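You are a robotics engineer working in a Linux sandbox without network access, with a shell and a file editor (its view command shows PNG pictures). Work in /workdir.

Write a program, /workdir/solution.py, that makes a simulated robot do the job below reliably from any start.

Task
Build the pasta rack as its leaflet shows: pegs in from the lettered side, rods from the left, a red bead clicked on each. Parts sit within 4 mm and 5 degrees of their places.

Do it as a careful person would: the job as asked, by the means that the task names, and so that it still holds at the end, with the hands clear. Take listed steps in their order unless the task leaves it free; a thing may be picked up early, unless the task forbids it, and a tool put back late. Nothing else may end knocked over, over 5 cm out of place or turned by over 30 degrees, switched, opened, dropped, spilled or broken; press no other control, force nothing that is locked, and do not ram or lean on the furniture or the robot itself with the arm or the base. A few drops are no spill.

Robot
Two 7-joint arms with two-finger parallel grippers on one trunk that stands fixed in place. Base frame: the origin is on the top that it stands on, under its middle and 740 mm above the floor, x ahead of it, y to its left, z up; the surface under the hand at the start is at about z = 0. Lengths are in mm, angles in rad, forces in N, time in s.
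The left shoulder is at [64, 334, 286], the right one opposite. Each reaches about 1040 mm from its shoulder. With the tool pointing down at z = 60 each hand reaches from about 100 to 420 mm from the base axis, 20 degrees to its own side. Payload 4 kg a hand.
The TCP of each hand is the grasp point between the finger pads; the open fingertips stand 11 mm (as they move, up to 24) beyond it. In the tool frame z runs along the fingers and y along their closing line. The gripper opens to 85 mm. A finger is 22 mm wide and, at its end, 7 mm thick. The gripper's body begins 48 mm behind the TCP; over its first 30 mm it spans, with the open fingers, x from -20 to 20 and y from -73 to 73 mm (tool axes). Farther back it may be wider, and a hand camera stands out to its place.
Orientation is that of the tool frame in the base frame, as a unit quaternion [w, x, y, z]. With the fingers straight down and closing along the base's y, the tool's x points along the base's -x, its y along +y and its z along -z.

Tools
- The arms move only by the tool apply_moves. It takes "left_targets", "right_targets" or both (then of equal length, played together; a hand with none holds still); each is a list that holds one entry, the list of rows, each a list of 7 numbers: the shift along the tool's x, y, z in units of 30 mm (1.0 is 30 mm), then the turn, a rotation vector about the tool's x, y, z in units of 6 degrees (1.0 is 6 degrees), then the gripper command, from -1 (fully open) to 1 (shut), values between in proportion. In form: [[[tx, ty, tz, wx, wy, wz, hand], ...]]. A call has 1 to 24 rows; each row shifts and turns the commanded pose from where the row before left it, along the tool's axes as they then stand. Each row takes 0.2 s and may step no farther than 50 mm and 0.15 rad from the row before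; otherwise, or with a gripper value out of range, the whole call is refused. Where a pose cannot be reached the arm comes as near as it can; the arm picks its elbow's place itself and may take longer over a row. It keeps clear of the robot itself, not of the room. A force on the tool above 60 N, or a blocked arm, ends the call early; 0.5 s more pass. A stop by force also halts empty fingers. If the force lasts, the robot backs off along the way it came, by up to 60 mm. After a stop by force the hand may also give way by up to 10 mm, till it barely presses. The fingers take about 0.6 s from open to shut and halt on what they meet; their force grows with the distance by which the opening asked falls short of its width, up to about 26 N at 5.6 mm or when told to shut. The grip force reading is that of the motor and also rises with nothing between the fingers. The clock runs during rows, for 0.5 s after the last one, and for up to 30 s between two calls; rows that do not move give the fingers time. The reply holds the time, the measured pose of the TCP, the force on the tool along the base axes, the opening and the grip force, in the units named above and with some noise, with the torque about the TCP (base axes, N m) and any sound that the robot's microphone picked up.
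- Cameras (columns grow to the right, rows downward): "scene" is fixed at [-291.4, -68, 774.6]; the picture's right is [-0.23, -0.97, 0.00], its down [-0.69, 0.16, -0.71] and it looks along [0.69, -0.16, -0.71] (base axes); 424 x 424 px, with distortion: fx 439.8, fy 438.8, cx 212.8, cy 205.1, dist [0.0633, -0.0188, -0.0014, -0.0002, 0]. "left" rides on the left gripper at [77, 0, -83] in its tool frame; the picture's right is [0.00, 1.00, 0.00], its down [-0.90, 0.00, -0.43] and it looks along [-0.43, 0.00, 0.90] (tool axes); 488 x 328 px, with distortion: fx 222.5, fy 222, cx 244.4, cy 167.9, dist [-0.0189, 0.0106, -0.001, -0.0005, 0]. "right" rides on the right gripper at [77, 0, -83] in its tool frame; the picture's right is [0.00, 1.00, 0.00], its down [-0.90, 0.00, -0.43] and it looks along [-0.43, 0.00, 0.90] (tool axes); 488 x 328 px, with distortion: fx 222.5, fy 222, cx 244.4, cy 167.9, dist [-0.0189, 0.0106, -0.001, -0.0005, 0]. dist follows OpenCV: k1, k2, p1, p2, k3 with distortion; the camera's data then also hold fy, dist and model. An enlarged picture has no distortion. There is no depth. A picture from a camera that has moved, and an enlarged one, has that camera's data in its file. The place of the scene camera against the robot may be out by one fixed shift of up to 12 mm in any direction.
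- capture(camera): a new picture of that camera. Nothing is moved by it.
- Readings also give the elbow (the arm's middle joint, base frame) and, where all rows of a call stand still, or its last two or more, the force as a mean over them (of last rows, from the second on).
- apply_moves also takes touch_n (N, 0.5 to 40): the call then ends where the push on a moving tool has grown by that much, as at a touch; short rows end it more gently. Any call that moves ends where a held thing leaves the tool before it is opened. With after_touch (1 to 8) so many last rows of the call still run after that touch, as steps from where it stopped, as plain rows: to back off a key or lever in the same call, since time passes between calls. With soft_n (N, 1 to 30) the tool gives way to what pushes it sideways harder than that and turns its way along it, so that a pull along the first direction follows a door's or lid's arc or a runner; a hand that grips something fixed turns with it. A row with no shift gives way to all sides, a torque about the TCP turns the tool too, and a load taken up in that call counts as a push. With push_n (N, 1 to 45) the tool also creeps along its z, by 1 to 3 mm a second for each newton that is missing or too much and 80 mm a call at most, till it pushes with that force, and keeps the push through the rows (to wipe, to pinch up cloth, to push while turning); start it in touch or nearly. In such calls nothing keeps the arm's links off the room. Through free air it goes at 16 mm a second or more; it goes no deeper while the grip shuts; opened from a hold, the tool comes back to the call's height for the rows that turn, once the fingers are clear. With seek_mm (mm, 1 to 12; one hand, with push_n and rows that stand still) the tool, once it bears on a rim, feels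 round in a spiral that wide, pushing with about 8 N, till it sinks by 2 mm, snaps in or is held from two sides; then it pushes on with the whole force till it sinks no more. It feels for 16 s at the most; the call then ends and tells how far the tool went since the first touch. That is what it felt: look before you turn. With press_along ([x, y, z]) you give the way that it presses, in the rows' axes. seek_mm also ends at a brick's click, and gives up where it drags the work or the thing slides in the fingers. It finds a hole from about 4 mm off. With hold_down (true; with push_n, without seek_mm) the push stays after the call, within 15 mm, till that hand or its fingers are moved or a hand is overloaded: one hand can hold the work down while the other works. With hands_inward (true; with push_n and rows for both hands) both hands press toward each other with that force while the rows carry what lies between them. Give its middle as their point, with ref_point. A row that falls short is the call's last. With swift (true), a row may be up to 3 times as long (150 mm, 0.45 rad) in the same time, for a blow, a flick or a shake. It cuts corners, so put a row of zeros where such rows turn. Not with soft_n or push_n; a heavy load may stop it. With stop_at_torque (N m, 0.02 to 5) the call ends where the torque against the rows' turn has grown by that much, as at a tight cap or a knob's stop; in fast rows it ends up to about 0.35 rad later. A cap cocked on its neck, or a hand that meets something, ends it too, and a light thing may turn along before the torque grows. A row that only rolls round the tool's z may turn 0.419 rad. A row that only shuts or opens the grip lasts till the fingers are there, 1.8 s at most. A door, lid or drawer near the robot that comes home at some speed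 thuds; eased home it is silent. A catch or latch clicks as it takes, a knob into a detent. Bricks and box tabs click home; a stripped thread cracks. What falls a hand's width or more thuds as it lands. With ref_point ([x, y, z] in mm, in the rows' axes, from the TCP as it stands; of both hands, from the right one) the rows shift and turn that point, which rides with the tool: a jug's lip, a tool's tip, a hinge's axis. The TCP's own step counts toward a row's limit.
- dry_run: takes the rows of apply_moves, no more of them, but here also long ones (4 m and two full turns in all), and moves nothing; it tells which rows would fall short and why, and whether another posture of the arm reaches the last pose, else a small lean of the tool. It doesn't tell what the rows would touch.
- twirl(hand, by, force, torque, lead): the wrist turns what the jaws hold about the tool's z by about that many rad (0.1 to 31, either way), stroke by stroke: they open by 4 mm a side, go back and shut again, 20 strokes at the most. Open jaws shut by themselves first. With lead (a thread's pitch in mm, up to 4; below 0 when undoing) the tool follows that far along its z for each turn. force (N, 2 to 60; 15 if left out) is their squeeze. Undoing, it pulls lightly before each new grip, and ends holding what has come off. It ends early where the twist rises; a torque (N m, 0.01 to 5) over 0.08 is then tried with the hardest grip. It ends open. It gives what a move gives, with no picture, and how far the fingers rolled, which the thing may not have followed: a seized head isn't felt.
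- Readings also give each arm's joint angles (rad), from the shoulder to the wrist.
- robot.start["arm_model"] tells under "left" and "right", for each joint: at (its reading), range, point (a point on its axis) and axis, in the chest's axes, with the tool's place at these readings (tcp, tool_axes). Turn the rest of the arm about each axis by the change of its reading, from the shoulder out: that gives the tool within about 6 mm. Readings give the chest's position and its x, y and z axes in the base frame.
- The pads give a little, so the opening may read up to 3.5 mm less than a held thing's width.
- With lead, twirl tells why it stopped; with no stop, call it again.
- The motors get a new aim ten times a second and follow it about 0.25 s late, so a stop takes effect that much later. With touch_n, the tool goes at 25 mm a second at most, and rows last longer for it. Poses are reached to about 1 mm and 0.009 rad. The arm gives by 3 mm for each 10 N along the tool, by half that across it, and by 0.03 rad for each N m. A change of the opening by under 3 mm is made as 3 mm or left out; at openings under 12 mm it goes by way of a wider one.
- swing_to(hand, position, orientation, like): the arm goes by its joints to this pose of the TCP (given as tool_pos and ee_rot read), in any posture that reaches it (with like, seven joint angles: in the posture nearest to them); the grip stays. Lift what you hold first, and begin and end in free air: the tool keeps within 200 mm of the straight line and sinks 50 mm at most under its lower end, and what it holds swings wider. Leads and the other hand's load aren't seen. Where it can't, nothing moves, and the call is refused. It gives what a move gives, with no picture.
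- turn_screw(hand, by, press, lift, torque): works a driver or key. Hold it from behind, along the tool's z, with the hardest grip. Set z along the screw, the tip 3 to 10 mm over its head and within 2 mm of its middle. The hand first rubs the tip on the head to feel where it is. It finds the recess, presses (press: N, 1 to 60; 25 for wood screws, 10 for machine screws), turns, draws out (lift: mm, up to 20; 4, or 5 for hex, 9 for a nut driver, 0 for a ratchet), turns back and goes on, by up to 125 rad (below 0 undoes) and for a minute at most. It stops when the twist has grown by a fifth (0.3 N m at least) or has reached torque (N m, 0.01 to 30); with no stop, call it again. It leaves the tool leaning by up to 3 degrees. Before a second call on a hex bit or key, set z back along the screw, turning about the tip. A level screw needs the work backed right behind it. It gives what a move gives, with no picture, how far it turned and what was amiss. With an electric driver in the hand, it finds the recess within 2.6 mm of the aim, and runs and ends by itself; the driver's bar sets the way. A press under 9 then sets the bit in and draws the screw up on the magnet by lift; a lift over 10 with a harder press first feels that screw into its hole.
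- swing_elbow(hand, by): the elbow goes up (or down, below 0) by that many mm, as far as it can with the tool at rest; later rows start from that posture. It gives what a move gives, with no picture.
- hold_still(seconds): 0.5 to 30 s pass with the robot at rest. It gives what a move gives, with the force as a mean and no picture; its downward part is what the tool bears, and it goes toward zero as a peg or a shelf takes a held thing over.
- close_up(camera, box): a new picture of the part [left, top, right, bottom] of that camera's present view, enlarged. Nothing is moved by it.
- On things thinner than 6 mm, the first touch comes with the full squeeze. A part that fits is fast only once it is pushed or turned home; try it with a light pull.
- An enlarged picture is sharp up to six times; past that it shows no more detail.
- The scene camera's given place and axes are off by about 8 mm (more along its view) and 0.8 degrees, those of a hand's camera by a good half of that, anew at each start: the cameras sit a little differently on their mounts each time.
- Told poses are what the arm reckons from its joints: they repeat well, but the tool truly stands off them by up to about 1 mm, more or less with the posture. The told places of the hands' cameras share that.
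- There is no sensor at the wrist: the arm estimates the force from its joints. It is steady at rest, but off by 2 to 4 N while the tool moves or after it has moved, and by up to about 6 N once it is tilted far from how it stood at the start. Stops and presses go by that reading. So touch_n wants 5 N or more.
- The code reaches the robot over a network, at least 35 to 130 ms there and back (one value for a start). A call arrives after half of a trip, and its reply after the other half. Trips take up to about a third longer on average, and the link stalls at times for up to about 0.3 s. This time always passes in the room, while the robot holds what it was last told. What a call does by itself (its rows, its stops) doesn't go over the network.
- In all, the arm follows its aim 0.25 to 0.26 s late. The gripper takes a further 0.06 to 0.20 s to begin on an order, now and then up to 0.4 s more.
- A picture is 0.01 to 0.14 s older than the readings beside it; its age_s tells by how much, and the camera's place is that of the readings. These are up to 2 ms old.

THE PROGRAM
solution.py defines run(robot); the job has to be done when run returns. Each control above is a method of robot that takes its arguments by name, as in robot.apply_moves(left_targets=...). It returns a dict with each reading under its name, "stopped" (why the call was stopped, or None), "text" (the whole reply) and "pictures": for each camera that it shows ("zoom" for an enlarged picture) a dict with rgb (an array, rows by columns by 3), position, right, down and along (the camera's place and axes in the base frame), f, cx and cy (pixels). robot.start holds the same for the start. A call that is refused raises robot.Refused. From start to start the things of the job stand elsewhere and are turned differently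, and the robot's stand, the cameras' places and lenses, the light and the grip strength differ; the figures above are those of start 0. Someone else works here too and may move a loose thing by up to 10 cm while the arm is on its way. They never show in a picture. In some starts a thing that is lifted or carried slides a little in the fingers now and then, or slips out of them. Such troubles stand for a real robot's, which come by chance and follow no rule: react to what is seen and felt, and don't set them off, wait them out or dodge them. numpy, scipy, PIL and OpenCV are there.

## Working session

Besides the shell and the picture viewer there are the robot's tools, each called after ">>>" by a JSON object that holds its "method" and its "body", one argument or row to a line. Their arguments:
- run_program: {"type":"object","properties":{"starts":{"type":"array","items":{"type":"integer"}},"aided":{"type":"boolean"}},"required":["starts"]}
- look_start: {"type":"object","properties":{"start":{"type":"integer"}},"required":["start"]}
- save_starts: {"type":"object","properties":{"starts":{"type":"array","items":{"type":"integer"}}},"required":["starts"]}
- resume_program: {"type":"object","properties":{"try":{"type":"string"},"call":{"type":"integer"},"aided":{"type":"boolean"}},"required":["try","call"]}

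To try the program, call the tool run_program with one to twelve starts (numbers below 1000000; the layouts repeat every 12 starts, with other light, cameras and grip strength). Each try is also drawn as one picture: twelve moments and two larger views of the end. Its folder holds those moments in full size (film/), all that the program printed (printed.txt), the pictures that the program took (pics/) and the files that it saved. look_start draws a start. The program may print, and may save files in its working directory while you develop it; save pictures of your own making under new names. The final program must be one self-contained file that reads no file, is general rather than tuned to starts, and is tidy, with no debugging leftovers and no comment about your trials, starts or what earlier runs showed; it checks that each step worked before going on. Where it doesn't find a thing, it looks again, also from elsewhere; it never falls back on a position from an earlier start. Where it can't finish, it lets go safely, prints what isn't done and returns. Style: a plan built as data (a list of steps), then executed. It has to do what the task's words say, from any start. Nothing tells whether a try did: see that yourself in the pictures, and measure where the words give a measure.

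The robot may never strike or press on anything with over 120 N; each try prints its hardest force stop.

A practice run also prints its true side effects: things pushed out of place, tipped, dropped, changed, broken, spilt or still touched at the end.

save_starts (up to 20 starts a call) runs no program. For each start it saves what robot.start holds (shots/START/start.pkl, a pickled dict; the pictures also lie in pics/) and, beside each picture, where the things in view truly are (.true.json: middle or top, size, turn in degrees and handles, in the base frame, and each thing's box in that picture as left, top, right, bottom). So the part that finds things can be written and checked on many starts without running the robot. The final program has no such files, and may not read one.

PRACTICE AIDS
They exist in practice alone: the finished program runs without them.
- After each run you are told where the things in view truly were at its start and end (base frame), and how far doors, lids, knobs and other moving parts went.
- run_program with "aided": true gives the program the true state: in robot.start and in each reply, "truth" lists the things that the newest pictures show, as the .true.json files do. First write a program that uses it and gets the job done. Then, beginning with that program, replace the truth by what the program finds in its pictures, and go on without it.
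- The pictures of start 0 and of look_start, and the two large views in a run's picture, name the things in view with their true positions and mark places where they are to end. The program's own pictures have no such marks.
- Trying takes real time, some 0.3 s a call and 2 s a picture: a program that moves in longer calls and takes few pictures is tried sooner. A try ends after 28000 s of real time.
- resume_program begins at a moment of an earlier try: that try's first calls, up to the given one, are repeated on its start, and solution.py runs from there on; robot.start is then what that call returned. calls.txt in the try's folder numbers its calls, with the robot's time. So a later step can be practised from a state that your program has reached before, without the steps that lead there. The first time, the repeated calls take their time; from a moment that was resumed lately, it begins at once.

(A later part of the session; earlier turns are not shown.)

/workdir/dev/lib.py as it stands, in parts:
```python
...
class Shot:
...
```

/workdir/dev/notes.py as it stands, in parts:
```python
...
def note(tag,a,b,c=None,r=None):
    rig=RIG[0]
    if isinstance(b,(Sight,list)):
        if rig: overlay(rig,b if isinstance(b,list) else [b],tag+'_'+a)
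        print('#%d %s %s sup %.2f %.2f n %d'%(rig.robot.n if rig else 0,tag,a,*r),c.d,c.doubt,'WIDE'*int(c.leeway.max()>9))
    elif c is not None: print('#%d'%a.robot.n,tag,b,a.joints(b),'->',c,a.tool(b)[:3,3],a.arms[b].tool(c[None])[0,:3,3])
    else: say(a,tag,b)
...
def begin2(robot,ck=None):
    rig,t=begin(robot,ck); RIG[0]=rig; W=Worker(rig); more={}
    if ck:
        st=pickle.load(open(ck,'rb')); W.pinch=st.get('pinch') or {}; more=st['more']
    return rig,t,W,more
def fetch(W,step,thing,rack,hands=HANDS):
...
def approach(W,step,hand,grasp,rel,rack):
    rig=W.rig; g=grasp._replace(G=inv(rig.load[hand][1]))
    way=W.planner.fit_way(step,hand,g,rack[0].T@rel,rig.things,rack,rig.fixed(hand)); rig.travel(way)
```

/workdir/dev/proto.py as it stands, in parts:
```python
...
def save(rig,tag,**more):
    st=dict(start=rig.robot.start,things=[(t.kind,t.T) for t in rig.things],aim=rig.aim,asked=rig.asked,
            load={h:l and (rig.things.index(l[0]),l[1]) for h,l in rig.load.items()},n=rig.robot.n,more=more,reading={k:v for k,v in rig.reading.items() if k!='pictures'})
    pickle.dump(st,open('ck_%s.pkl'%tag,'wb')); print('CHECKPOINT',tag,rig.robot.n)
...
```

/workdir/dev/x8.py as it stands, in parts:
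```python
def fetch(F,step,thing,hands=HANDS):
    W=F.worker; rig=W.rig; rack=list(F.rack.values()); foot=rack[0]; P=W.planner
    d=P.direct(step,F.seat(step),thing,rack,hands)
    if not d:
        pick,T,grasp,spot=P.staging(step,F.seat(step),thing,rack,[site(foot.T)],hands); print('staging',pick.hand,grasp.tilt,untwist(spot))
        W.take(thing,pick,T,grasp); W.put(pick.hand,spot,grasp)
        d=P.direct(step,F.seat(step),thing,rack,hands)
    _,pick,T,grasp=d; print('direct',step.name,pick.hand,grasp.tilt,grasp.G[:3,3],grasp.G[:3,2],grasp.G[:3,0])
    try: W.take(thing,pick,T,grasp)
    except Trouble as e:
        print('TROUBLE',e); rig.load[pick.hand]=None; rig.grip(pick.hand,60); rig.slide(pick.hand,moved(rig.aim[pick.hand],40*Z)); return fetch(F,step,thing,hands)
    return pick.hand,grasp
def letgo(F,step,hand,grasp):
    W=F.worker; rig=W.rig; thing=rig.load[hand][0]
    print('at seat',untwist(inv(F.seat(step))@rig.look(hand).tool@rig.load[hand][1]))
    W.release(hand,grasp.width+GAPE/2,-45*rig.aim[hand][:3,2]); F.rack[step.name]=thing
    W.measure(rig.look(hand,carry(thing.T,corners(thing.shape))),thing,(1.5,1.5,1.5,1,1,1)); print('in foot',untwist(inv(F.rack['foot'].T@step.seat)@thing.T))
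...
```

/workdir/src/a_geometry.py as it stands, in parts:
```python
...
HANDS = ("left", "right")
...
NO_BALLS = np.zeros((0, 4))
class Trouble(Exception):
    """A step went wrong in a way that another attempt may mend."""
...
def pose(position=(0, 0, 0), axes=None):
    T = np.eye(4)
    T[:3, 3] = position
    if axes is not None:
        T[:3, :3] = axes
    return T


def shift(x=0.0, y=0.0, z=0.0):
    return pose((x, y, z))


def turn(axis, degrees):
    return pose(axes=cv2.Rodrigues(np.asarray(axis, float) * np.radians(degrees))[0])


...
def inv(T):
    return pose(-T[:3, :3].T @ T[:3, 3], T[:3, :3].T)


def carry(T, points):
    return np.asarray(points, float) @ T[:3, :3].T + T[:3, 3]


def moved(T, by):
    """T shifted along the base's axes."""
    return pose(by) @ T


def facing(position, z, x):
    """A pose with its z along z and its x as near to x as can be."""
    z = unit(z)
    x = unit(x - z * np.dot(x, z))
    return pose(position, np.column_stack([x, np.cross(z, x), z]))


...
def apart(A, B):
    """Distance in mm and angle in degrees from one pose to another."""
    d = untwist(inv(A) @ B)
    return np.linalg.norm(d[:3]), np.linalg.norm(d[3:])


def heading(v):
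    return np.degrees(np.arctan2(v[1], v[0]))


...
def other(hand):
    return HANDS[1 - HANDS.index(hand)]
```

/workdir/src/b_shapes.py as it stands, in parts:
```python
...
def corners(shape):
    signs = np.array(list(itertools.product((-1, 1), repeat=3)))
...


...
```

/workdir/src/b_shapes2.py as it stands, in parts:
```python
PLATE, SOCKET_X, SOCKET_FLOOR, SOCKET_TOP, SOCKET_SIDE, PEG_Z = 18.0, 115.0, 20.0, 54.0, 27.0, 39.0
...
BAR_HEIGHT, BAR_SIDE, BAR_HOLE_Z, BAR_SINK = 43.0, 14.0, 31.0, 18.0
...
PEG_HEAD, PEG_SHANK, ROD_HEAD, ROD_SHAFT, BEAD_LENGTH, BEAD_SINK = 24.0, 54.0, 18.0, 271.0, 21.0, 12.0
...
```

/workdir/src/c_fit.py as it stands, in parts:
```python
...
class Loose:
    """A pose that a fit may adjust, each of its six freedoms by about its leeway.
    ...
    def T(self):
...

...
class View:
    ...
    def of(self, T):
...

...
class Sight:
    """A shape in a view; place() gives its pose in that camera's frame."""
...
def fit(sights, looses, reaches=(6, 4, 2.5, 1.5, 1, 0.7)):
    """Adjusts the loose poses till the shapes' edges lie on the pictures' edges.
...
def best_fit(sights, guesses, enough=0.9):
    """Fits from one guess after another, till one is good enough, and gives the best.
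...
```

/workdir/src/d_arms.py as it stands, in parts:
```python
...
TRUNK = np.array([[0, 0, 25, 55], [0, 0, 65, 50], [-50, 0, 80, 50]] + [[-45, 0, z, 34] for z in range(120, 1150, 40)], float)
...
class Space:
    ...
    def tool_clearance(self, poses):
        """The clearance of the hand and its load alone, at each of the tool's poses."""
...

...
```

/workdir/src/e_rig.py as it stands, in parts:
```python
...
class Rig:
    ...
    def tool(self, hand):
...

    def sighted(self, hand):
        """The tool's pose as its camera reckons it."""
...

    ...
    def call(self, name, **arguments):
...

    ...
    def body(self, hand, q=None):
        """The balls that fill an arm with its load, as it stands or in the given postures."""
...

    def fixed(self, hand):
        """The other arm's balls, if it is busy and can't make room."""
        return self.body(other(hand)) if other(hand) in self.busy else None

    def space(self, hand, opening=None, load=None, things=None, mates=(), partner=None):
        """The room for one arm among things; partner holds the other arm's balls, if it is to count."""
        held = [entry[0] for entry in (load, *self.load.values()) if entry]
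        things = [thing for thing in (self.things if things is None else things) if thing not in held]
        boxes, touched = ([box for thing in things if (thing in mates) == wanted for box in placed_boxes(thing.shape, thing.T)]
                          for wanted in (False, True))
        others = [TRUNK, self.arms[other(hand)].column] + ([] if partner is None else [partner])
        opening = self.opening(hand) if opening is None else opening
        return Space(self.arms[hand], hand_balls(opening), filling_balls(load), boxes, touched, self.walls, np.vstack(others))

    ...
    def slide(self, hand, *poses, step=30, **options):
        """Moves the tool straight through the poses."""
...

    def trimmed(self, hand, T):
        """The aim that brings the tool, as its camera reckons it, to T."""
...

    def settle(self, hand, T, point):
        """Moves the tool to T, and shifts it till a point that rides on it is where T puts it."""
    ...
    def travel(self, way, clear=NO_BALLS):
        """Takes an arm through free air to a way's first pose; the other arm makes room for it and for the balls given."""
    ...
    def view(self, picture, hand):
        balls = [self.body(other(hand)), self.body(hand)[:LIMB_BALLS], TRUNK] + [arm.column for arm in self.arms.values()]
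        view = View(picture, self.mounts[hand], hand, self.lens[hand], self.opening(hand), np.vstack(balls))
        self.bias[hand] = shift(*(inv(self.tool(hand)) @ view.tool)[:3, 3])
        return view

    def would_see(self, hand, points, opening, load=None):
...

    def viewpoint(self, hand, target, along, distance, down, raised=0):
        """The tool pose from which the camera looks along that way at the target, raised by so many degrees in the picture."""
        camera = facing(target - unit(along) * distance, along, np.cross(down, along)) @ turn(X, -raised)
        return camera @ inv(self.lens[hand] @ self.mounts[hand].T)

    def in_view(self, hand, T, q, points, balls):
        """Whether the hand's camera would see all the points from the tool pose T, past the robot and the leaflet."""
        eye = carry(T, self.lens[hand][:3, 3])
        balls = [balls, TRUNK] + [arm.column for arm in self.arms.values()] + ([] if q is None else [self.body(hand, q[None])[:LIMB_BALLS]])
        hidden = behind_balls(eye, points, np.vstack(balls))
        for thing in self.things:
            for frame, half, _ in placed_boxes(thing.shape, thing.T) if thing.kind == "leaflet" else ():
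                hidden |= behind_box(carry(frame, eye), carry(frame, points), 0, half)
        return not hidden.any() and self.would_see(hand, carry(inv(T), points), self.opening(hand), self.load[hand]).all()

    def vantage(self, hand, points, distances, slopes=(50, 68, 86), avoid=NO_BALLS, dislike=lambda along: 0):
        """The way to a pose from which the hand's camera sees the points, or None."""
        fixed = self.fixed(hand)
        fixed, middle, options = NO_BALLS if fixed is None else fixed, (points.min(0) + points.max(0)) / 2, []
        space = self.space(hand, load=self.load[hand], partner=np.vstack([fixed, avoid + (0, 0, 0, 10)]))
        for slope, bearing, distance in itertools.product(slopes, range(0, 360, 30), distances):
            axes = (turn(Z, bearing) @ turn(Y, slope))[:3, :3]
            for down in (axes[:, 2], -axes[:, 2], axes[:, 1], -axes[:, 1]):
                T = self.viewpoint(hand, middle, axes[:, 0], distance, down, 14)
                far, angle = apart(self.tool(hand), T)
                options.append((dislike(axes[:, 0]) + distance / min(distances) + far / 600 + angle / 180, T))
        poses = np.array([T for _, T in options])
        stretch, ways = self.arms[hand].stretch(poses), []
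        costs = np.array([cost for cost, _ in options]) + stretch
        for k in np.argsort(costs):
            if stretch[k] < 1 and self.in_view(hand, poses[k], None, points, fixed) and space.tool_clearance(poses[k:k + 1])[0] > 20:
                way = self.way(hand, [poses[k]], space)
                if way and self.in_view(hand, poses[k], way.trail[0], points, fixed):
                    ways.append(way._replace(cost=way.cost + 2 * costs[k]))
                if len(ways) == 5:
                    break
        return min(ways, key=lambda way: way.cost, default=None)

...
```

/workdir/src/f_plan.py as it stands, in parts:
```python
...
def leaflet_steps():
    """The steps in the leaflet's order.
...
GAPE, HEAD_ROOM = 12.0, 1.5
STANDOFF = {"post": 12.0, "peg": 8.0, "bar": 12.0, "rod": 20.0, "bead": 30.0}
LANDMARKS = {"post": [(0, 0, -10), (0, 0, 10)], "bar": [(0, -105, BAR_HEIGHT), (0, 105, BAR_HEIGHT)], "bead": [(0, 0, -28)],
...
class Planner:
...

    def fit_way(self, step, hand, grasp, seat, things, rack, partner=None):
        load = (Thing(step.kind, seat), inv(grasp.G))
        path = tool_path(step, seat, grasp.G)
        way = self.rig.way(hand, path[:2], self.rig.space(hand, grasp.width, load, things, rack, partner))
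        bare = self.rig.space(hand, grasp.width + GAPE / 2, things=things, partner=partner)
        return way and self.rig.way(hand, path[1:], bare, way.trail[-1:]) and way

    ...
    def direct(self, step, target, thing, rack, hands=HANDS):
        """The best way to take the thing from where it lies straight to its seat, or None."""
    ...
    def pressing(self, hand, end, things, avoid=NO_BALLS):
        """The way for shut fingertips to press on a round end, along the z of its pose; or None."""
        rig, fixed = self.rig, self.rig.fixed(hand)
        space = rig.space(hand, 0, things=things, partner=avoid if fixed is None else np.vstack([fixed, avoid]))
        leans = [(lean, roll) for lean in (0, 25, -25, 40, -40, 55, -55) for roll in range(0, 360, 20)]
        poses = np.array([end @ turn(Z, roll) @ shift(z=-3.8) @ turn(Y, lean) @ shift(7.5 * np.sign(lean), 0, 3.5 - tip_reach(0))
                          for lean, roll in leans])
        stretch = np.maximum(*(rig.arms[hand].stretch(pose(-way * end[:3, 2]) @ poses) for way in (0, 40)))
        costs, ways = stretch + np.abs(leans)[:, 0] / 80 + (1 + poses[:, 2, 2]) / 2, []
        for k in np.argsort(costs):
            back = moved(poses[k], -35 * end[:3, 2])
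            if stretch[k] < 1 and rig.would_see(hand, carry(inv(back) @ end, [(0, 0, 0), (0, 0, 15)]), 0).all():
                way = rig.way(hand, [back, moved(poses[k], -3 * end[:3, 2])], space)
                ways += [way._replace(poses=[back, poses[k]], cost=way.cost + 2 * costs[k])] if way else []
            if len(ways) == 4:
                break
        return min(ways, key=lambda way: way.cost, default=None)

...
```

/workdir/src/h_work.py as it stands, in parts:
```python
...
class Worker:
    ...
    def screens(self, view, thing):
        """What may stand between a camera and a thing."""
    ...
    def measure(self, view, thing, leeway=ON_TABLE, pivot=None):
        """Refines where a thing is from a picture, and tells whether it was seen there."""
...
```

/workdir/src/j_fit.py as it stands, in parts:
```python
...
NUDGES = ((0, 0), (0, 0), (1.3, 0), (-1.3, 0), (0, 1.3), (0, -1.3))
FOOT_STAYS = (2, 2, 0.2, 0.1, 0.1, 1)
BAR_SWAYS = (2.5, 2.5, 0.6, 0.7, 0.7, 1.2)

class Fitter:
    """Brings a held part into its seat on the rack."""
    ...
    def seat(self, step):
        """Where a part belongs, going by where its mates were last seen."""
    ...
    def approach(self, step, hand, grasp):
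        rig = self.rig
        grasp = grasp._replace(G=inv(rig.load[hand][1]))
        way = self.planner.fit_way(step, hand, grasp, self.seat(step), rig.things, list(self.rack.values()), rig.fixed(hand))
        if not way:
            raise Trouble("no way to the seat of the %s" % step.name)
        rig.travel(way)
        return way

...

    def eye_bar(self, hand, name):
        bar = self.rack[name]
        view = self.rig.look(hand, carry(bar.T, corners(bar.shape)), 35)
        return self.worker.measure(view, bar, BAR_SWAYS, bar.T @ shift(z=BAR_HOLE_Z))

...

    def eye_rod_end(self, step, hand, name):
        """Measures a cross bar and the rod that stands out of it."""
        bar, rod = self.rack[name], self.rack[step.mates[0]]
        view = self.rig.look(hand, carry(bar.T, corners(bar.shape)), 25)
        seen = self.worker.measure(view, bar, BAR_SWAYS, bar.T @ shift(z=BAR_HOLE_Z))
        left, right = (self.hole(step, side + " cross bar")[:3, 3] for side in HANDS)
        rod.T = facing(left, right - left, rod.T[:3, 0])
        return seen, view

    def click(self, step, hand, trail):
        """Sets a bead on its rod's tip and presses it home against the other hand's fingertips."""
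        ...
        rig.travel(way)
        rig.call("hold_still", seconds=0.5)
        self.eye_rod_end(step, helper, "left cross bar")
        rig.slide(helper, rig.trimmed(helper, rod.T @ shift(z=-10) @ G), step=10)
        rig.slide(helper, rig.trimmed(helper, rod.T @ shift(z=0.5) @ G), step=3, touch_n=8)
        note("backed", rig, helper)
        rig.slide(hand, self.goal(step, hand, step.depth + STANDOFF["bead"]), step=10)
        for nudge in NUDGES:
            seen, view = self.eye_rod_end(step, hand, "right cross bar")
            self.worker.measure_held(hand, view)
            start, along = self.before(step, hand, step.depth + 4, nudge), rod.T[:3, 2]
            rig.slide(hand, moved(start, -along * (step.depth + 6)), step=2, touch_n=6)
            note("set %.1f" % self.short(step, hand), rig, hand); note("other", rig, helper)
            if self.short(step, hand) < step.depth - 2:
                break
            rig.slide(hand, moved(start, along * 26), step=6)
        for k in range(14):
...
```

View /tmp/m.png

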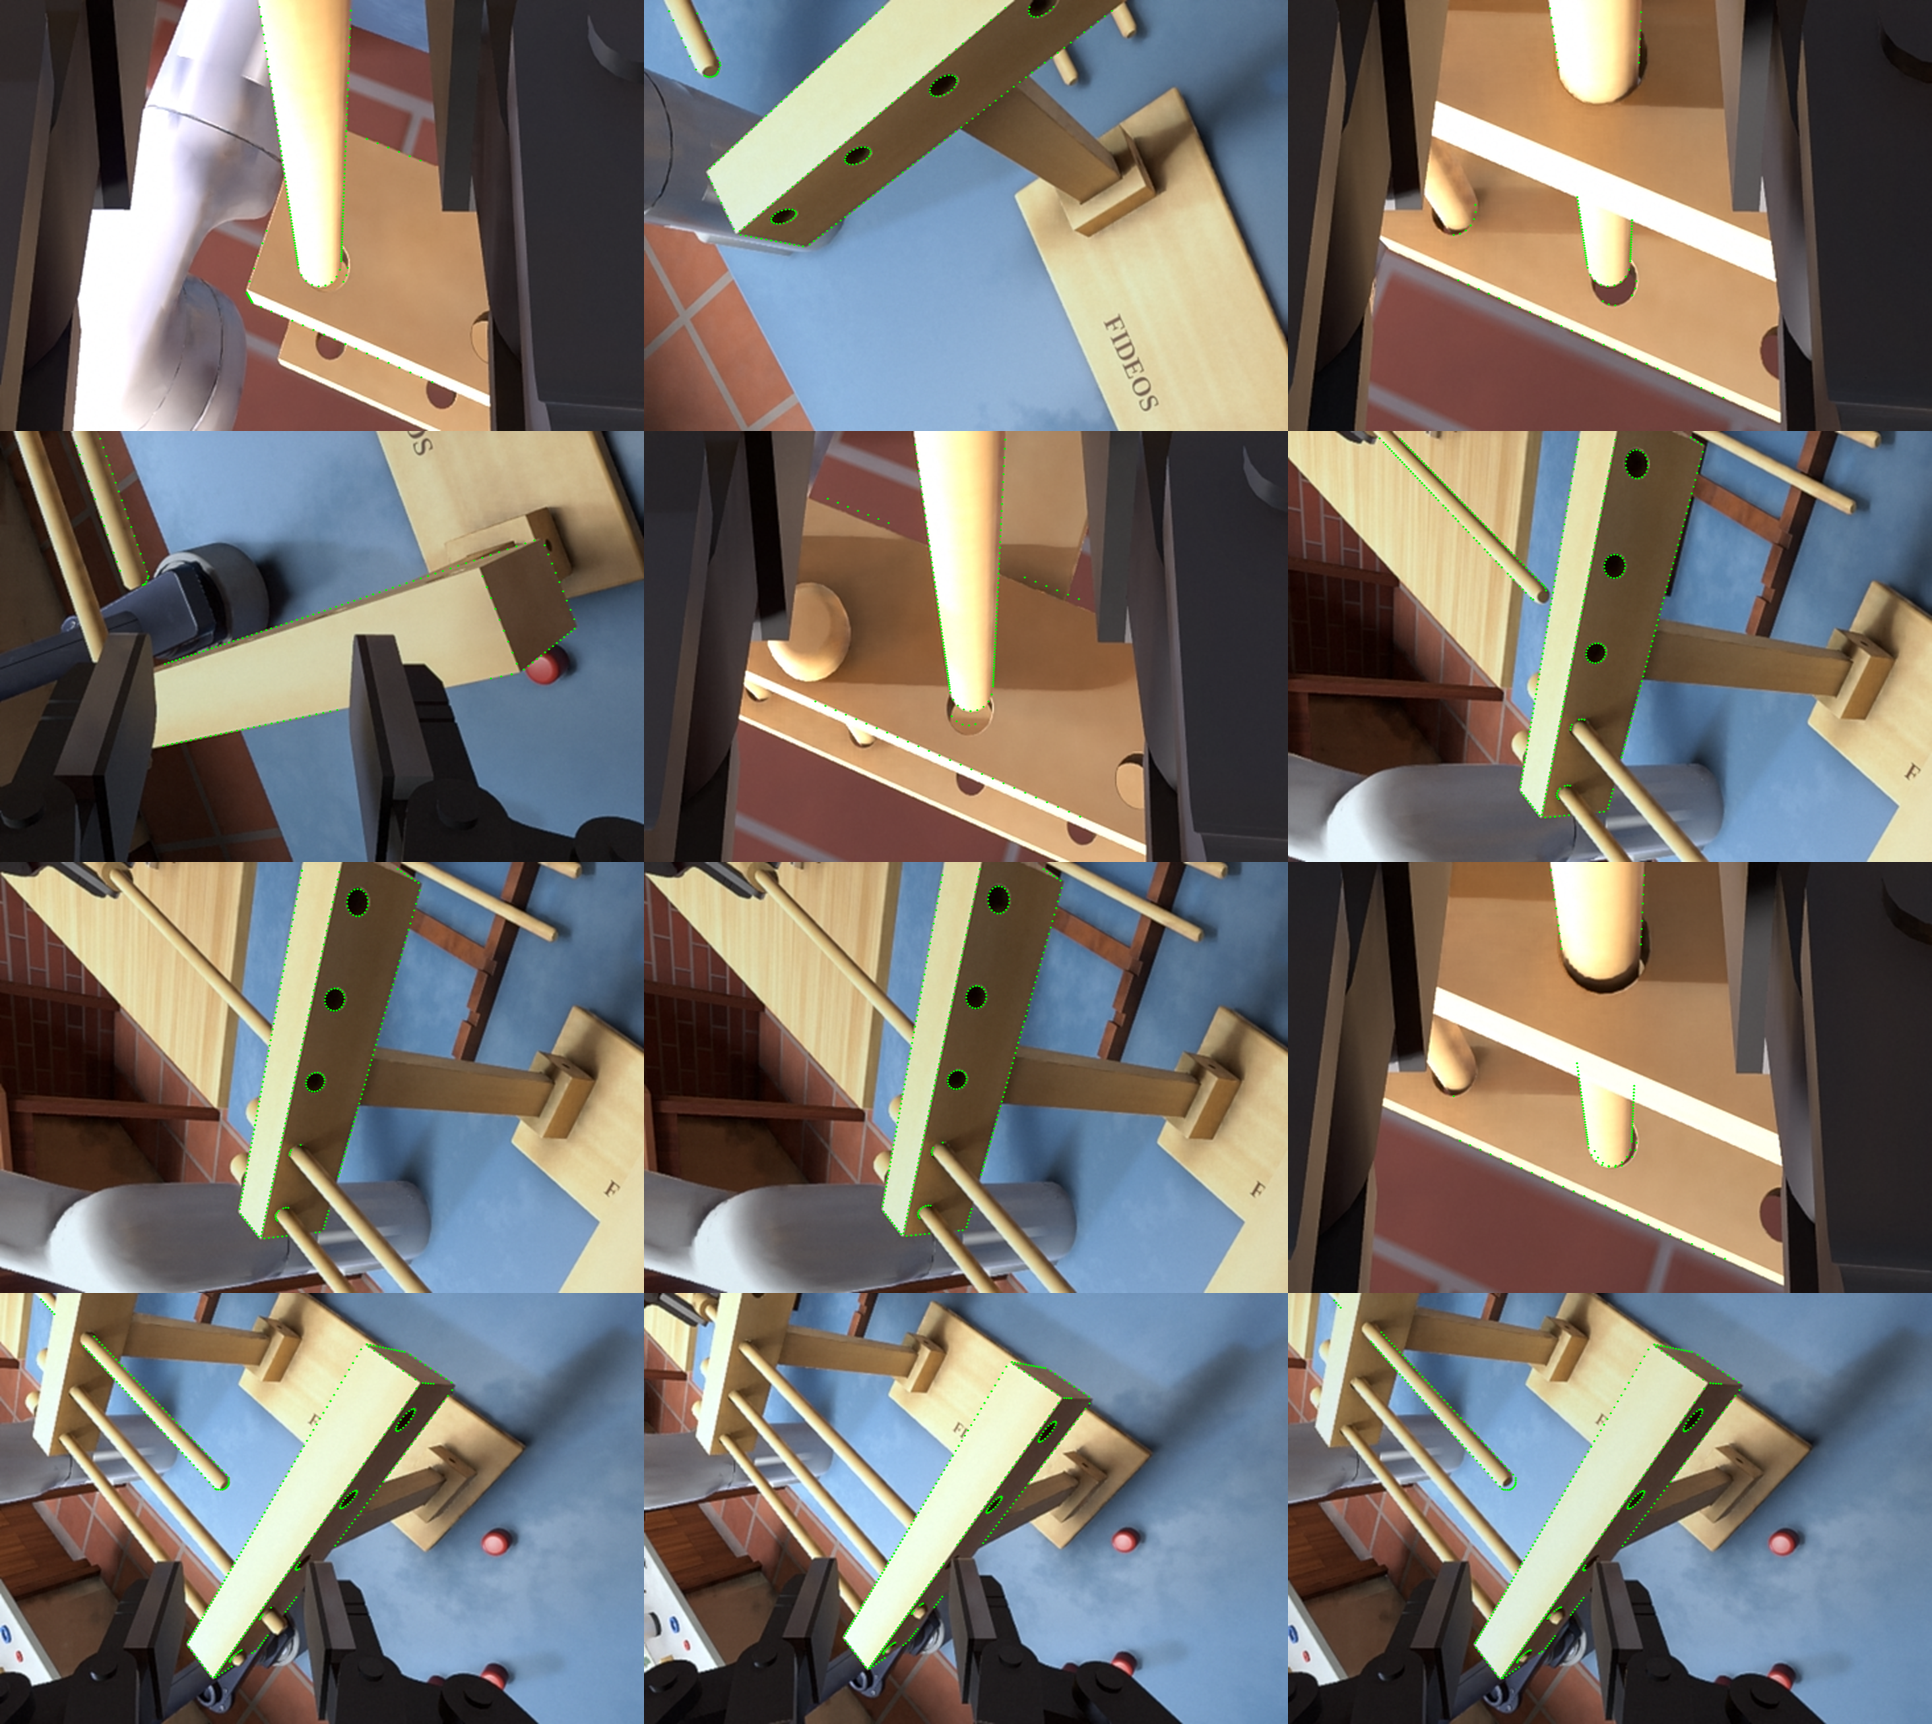

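```bash
cd /workdir && python3 - <<'EOF'
p='src/e_rig.py'; s=open(p).read()
old=s[s.index("    def viewpoint(self"):s.index("    def in_view(self")]
s=s.replace(old,'''    def eye(self, hand):
        return carry(self.tool(hand), self.lens[hand][:3, 3])

''')
old=s[s.index("    def vantage(self"):]
s=s.replace(old,'''    def vantage(self, hand, points, distances, slopes=(45, 60, 75, 89), avoid=NO_BALLS, dislike=lambda along: 0):
        """The way to a pose from which the hand's camera sees the points, or None.

        dislike rates the ways of looking at them; the arm keeps clear of the balls to avoid.
        """
        fixed, now, middle = self.fixed(hand), self.tool(hand), (points.min(0) + points.max(0)) / 2
        space = self.space(hand, load=self.load[hand], partner=np.vstack([fixed, avoid + (0, 0, 0, 10)]))
        eyes = [(turn(Z, bearing) @ turn(Y, 90 + slope), distance) for slope in slopes for distance in distances
                for bearing in range(0, 360, 30 if slope < 80 else 360)]
        aims = [(turn(Z, roll) @ turn(X, -14) @ turn(Y, aside) @ inv(self.lens[hand] @ self.mounts[hand].T), abs(aside) / 100)
                for roll in range(0, 360, 45) for aside in (0, -24, 24)]
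        poses = np.array([pose(middle) @ T @ shift(z=-distance) for T, distance in eyes])[:, None] @ np.array([T for T, _ in aims])
        costs = np.add.outer([dislike(T[:3, 2]) + distance / min(distances) for T, distance in eyes], [cost for _, cost in aims])
        poses, stretch, ways = poses.reshape(-1, 4, 4), self.arms[hand].stretch(poses).ravel(), []
        costs = costs.ravel() + stretch + np.linalg.norm(poses[:, :3, 3] - now[:3, 3], axis=1) / 600
        costs += (3 - (poses[:, :3, :3] * now[:3, :3]).sum((1, 2))) / 5
        usable = np.nonzero((stretch < 1) & (costs < 50))[0]
        usable = usable[space.tool_clearance(poses[usable]) > 20] if len(usable) else usable
        for k in usable[np.argsort(costs[usable])]:
            way = self.in_view(hand, poses[k], None, points, fixed) and self.way(hand, [poses[k]], space)
            if way and self.in_view(hand, poses[k], way.trail[0], points, fixed):
                ways.append(way._replace(cost=way.cost + 2 * costs[k]))
            if len(ways) == 6:
                break
        return min(ways, key=lambda way: way.cost, default=None)

    def watch(self, hand, points, distances, **options):
        """Brings the hand's camera to where it sees the points."""
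        way = self.vantage(hand, points, distances, **options)
        if not way:
            raise Trouble("no place from which the %s hand sees the work" % hand)
        lines = np.linspace(points, carry(way.poses[0], self.lens[hand][:3, 3]), 8).reshape(-1, 3)
        self.travel(way, np.column_stack([lines, np.full(len(lines), 10)]))
        self.call("hold_still", seconds=0.5)
''')
s=s.replace("return self.body(other(hand)) if other(hand) in self.busy else None","return self.body(other(hand)) if other(hand) in self.busy else NO_BALLS")
s=s.replace("mates=(), partner=None):","mates=(), partner=NO_BALLS):").replace("others = [TRUNK, self.arms[other(hand)].column] + ([] if partner is None else [partner])","others = [TRUNK, self.arms[other(hand)].column, partner]")
open(p,'w').write(s)
p='src/f_plan.py'; s=open(p).read()
s=s.replace("rack, partner=None):","rack, partner=NO_BALLS):")
s=s.replace('''        rig, fixed = self.rig, self.rig.fixed(hand)
        space = rig.space(hand, 0, things=things, partner=avoid if fixed is None else np.vstack([fixed, avoid]))''','''        rig = self.rig
        space = rig.space(hand, 0, things=things, partner=np.vstack([rig.fixed(hand), avoid]))''')
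s=s.replace('"rod": 20.0, "bead"','"rod": 12.0, "bead"')
open(p,'w').write(s)

p='src/j_fit.py'; s=open(p).read()
old=s[s.index("    def eye_bar(self"):s.index("    def eye_rod_end(self")]
s=s.replace(old,'''    def eye_bar(self, hand, name, more=np.zeros((0, 3))):
        """Measures a cross bar in a picture that also shows some more points."""
        bar = self.rack[name]
        view = self.rig.look(hand, np.vstack([carry(bar.T, corners(bar.shape)), more]), 25)
        if not self.worker.measure(view, bar, BAR_SWAYS, bar.T @ shift(z=BAR_HOLE_Z)):
            raise Trouble("the %s is not where it was" % name)
        return view

    def tip_offset(self, step, hand, name):
        """Where the held rod's tip is, seen from the mouth of its hole in a bar."""
        return carry(inv(self.hole(step, name)) @ self.rig.sighted(hand) @ self.rig.load[hand][1], ROD_SHAFT * Z)

    def eye_rod(self, step, hand, name, avoid, stay):
        """Measures the held rod against a bar, from two places of the other hand; the first may be where that is."""
        rig, helper, bar, hole = self.rig, other(hand), self.rack[name], self.hole(step, name)
        rod, H = rig.load[hand]
        rod.T = rig.sighted(hand) @ H
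        marks = np.vstack([carry(rod.T, [(0, 0, ROD_SHAFT), (0, 0, ROD_SHAFT - 90)]), carry(bar.T, [(0, y, BAR_HEIGHT) for y in (-105, 105)])])

        def across(along):
            return heading((along @ hole[:3, :3])[::-1] * (-1, 1, 0))

        def steep(along):
            lean = (along @ hole[:3, :3])[0]
            return abs(lean) + 100 * (lean < -0.55)

        if not stay:
            rig.watch(helper, marks, (240, 300), avoid=avoid, dislike=lambda along: steep(along) + abs(abs(across(along)) - 25) / 40)
        first = self.eye_bar(helper, name, marks)
        was = across(hole[:3, 3] - rig.eye(helper))
        rig.watch(helper, marks, (240, 300), avoid=avoid,
                  dislike=lambda along: steep(along) + abs(abs(across(along) - was) - 50) / 30 + 100 * (abs(across(along) - was) < 25))
        second = rig.look(helper, np.vstack([carry(bar.T, corners(bar.shape)), marks]), 25)
        second.slack, sway = Loose(pose(), (3, 3, 3, 0.3, 0.3, 0.3)), Loose(bar.T, (0.5, 0.5, 0.5, 0.5, 0.5, 0.5), hole)
        sights = [Sight(view, bar.shape, lambda view=view: view.of(sway.T), self.worker.screens(view, bar)) for view in (first, second)]
        matched = fit(sights, [sway, second.slack])
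        note("two", "bar", sights[1], second.slack, matched); print("across", was, across(hole[:3, 3] - rig.eye(helper)))
        bar.T, tool = sway.T, rig.sighted(hand)

        def sights(loose):
            return [Sight(view, rod.shape, lambda view=view: view.of(tool @ loose.T), self.worker.screens(view, rod)) for view in (first, second)]

        held, result = best_fit(sights, [(0.02 * abs(pitch), Loose(H, ROD_STRAYS, self.worker.pinch[hand], (0, 0, 0, 0, pitch, 0)))
                                         for pitch in (0, -1.2, 1.2, -2.5, 2.5)], 0.8)
        note("first", "rod", sights(held)[0], held, result); note("second", "rod", sights(held)[1], held, result)
        if not (matched.good and result.good):
            raise Trouble("%s can't be made out before the %s" % (step.name, name))
        rig.load[hand] = rod, held.T

    def rod_goal(self, step, hand, short, entered, nudge=(0, 0)):
        """The tool's pose that points the rod at its holes; once it has entered, from where it passes the left bar."""
        (left, right), H = (self.hole(step, name)[:3, 3] for name in step.mates), self.rig.load[hand][1]
        rod, aside = self.rig.sighted(hand) @ H, self.seat(step)[:3, :2] @ nudge
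        left = carry(rod, carry(inv(rod), left) * Z) if entered else left + aside
        return facing(left, right + aside - left, self.seat(step)[:3, 0]) @ shift(z=-short) @ inv(H)

    def enter(self, step, hand, name, avoid):
        """Brings a rod's tip into its hole in one bar, watching that the bar is not pushed along instead."""
        rig, helper, entered = self.rig, other(hand), name == step.mates[1]
        face, gap = (step.depth - 2 * SOCKET_X, 13) if entered else (step.depth, 22)
        stay = False
        for nudge in NUDGES:
            rig.slide(hand, rig.trimmed(hand, self.rod_goal(step, hand, face + gap, entered)), step=5, touch_n=12)
            for look in range(4):
                self.eye_rod(step, hand, name, avoid, stay)
                stay, off = True, np.linalg.norm(self.tip_offset(step, hand, name)[1:])
                print("off", self.tip_offset(step, hand, name))
                if off < (1.3 if entered else 4):
                    break
                rig.settle(hand, self.rod_goal(step, hand, face + gap, entered), carry(rig.load[hand][1], ROD_SHAFT * Z))
            self.eye_bar(helper, name)
            was, gap_was = rig.sighted(hand), -self.tip_offset(step, hand, name)[0]
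            start = rig.settle(hand, self.rod_goal(step, hand, face + 5, entered, 1.5 * np.array(nudge)), carry(rig.load[hand][1], ROD_SHAFT * Z))
            print("off", self.tip_offset(step, hand, name))
            way = self.seat(step)[:3, 2]
            rig.slide(hand, moved(start, 13 * way), step=3, touch_n=9)
            note("entered", rig, hand)
            self.eye_bar(helper, name)
            print("in", self.tip_offset(step, hand, name))
            if self.tip_offset(step, hand, name)[0] > 4.5:
                return
            rig.slide(hand, moved(start, (5 - gap) * way), step=4)
            self.eye_bar(helper, name)
        raise Trouble("%s does not go into the %s" % (step.name, name))

    def thread(self, step, hand, trail):
        """Feeds a rod through the left bar and then the right one, while the other hand's camera watches."""
        rig, avoid = self.rig, self.rig.body(hand, trail[::2])
        for name, stops in zip(step.mates, ((200, 120), (-0.5,))):
            self.enter(step, hand, name, avoid)
            for short in stops:
                was = self.rack[name].T
                rig.slide(hand, rig.trimmed(hand, self.rod_goal(step, hand, short, True)), step=5, touch_n=10)
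                note("fed", rig, hand)
                self.eye_bar(other(hand), name)
                if apart(was, self.rack[name].T)[0] > 6:
                    raise Trouble("%s drags the rack along" % step.name)

''')
s=s.replace("BAR_SWAYS = (2.5, 2.5, 0.6, 0.7, 0.7, 1.2)","BAR_SWAYS = (2.5, 2.5, 1, 0.7, 0.7, 1.2)\nROD_STRAYS = (3, 3, 3, 0.5, 1.2, 0.5)")
s=s.replace('''        bar, rod = self.rack[name], self.rack[step.mates[0]]
        view = self.rig.look(hand, carry(bar.T, corners(bar.shape)), 25)
        seen = self.worker.measure(view, bar, BAR_SWAYS, bar.T @ shift(z=BAR_HOLE_Z))
''','''        view, rod = self.eye_bar(hand, name), self.rack[step.mates[0]]
''').replace("        return seen, view\n","        return view\n").replace("seen, view = self.eye_rod_end","view = self.eye_rod_end")
s=s.replace("was, gap_was = rig.sighted(hand), -self.tip_offset(step, hand, name)[0]\n            ","")
open(p,'w').write(s)
p='dev/x8.py'; s=open(p).read()
s=s.replace("def fetch(F,step,thing,hands=HANDS):","def fetch(F,step,thing,hands=HANDS,n=0):").replace("print('TROUBLE',e); rig.load","print('TROUBLE',e); assert n<2; rig.load").replace("return fetch(F,step,thing,hands)","return fetch(F,step,thing,hands,n+1)")
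open(p,'w').write(s)
EOF
cat > dev/x13.py <<'EOF'
def run(robot):
    rig,t,W,more=begin2(robot,'/workdir/runs/022_start10/ck_done5.pkl'); F=Fitter(W); F.rack={n:t[i] for n,i in more['rack'].items()}; S=leaflet_steps()
    for k,th in ((6,t[7]),(7,t[8]),(8,t[9])):
        st=S[k]; hand,g=fetch(F,st,th)
        way=F.approach(st,hand,g); rig.busy={hand}
        F.thread(st,hand,way.trail); rig.busy=set()
        letgo(F,st,hand,g)
        save(rig,'done%d'%k,W,rack={n:t.index(x) for n,x in F.rack.items()})
    for k,th in ((11,t[14]),(12,t[13])):
        st=S[k]; hand,g=fetch(F,st,th)
        way=F.approach(st,hand,g); rig.busy={hand}
        F.click(st,hand,way.trail); rig.busy=set()
        letgo(F,st,hand,g)
        save(rig,'done%d'%k,W,rack={n:t.index(x) for n,x in F.rack.items()})
EOF
cat > /tmp/t1.py <<'EOF'
exec(open('/workdir/dev/lib.py').read()); exec(open('/workdir/dev/proto.py').read()); exec(open('/workdir/dev/notes.py').read())
rig,t,W,more=begin2(Shot(10),'runs/022_start10/ck_done5.pkl')
F=Fitter(W); F.rack={n:t[i] for n,i in more['rack'].items()}; P=W.planner; S=leaflet_steps()
for k in range(6,11,2):
    st=S[k]; t0=time.time(); d=P.direct(st,F.seat(st),t[k+1],list(F.rack.values()))
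    way=P.fit_way(st,'left',d[3],F.seat(st),rig.things,list(F.rack.values()))
    for name in st.mates:
        hole=F.hole(st,name); bar=F.rack[name]
        marks=np.vstack([carry(hole,[(-15,0,0),(-105,0,0)]),carry(bar.T, [(0, y, BAR_HEIGHT) for y in (-105, 105)])])
        def across(along):
            return heading((along @ hole[:3, :3])[::-1] * (-1, 1, 0))
        def steep(along):
            lean = (along @ hole[:3, :3])[0]
            return abs(lean) + 100 * (lean < -0.55)
        t0=time.time(); v=rig.vantage('right',marks,(240,300),avoid=rig.body('left',way.trail[::2]),dislike=lambda along: steep(along) + abs(abs(across(along)) - 25) / 40)
        e=carry(v.poses[0],rig.lens['right'][:3,3]); was=across(hole[:3,3]-e); print(name,carry(inv(hole),e),was,time.time()-t0)
        t0=time.time(); v=rig.vantage('right',marks,(240,300),avoid=rig.body('left',way.trail[::2]),dislike=lambda along: steep(along) + abs(abs(across(along) - was) - 50) / 30 + 100 * (abs(across(along) - was) < 25))
        e=carry(v.poses[0],rig.lens['right'][:3,3]); was=across(hole[:3,3]-e); print(name,carry(inv(hole),e),was,time.time()-t0)
EOF
python3 /tmp/t1.py; dev/build.sh dev/proto.py dev/notes.py dev/x8.py dev/x13.py
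```

```text
left cross bar [ 23.52 -20.42 208.81] 5.585888351521411 0.12972402572631836
left cross bar [ 31.24 229.68 178.49] -52.1484461666499 0.10572624206542969
right cross bar [-38.23  17.63 234.34] -4.302948493020569 0.05587649345397949
right cross bar [-31.89 -87.04 170.35] 27.065360280669516 0.18407320976257324
left cross bar [ -30.46 -127.56  208.56] 31.450376890409025 0.07843971252441406
left cross bar [ 59.67  56.01 212.59] -14.759025261605732 0.0600886344909668
right cross bar [-35.47 -70.19 234.01] 16.696529462931114 0.06541919708251953
right cross bar [-46.62 110.77 212.77] -27.50207857097595 0.05583310127258301
left cross bar [ -27.6  -215.36  208.05] 45.98948822349129 0.08123445510864258
left cross bar [ 15.02 -63.95 235.47] 15.193315952143763 0.06704998016357422
right cross bar [ -32.71 -158.02  233.68] 34.066576387678715 0.07615923881530762
right cross bar [-40.17 -34.26 235.  ] 8.294315321817976 0.05817008018493652
```

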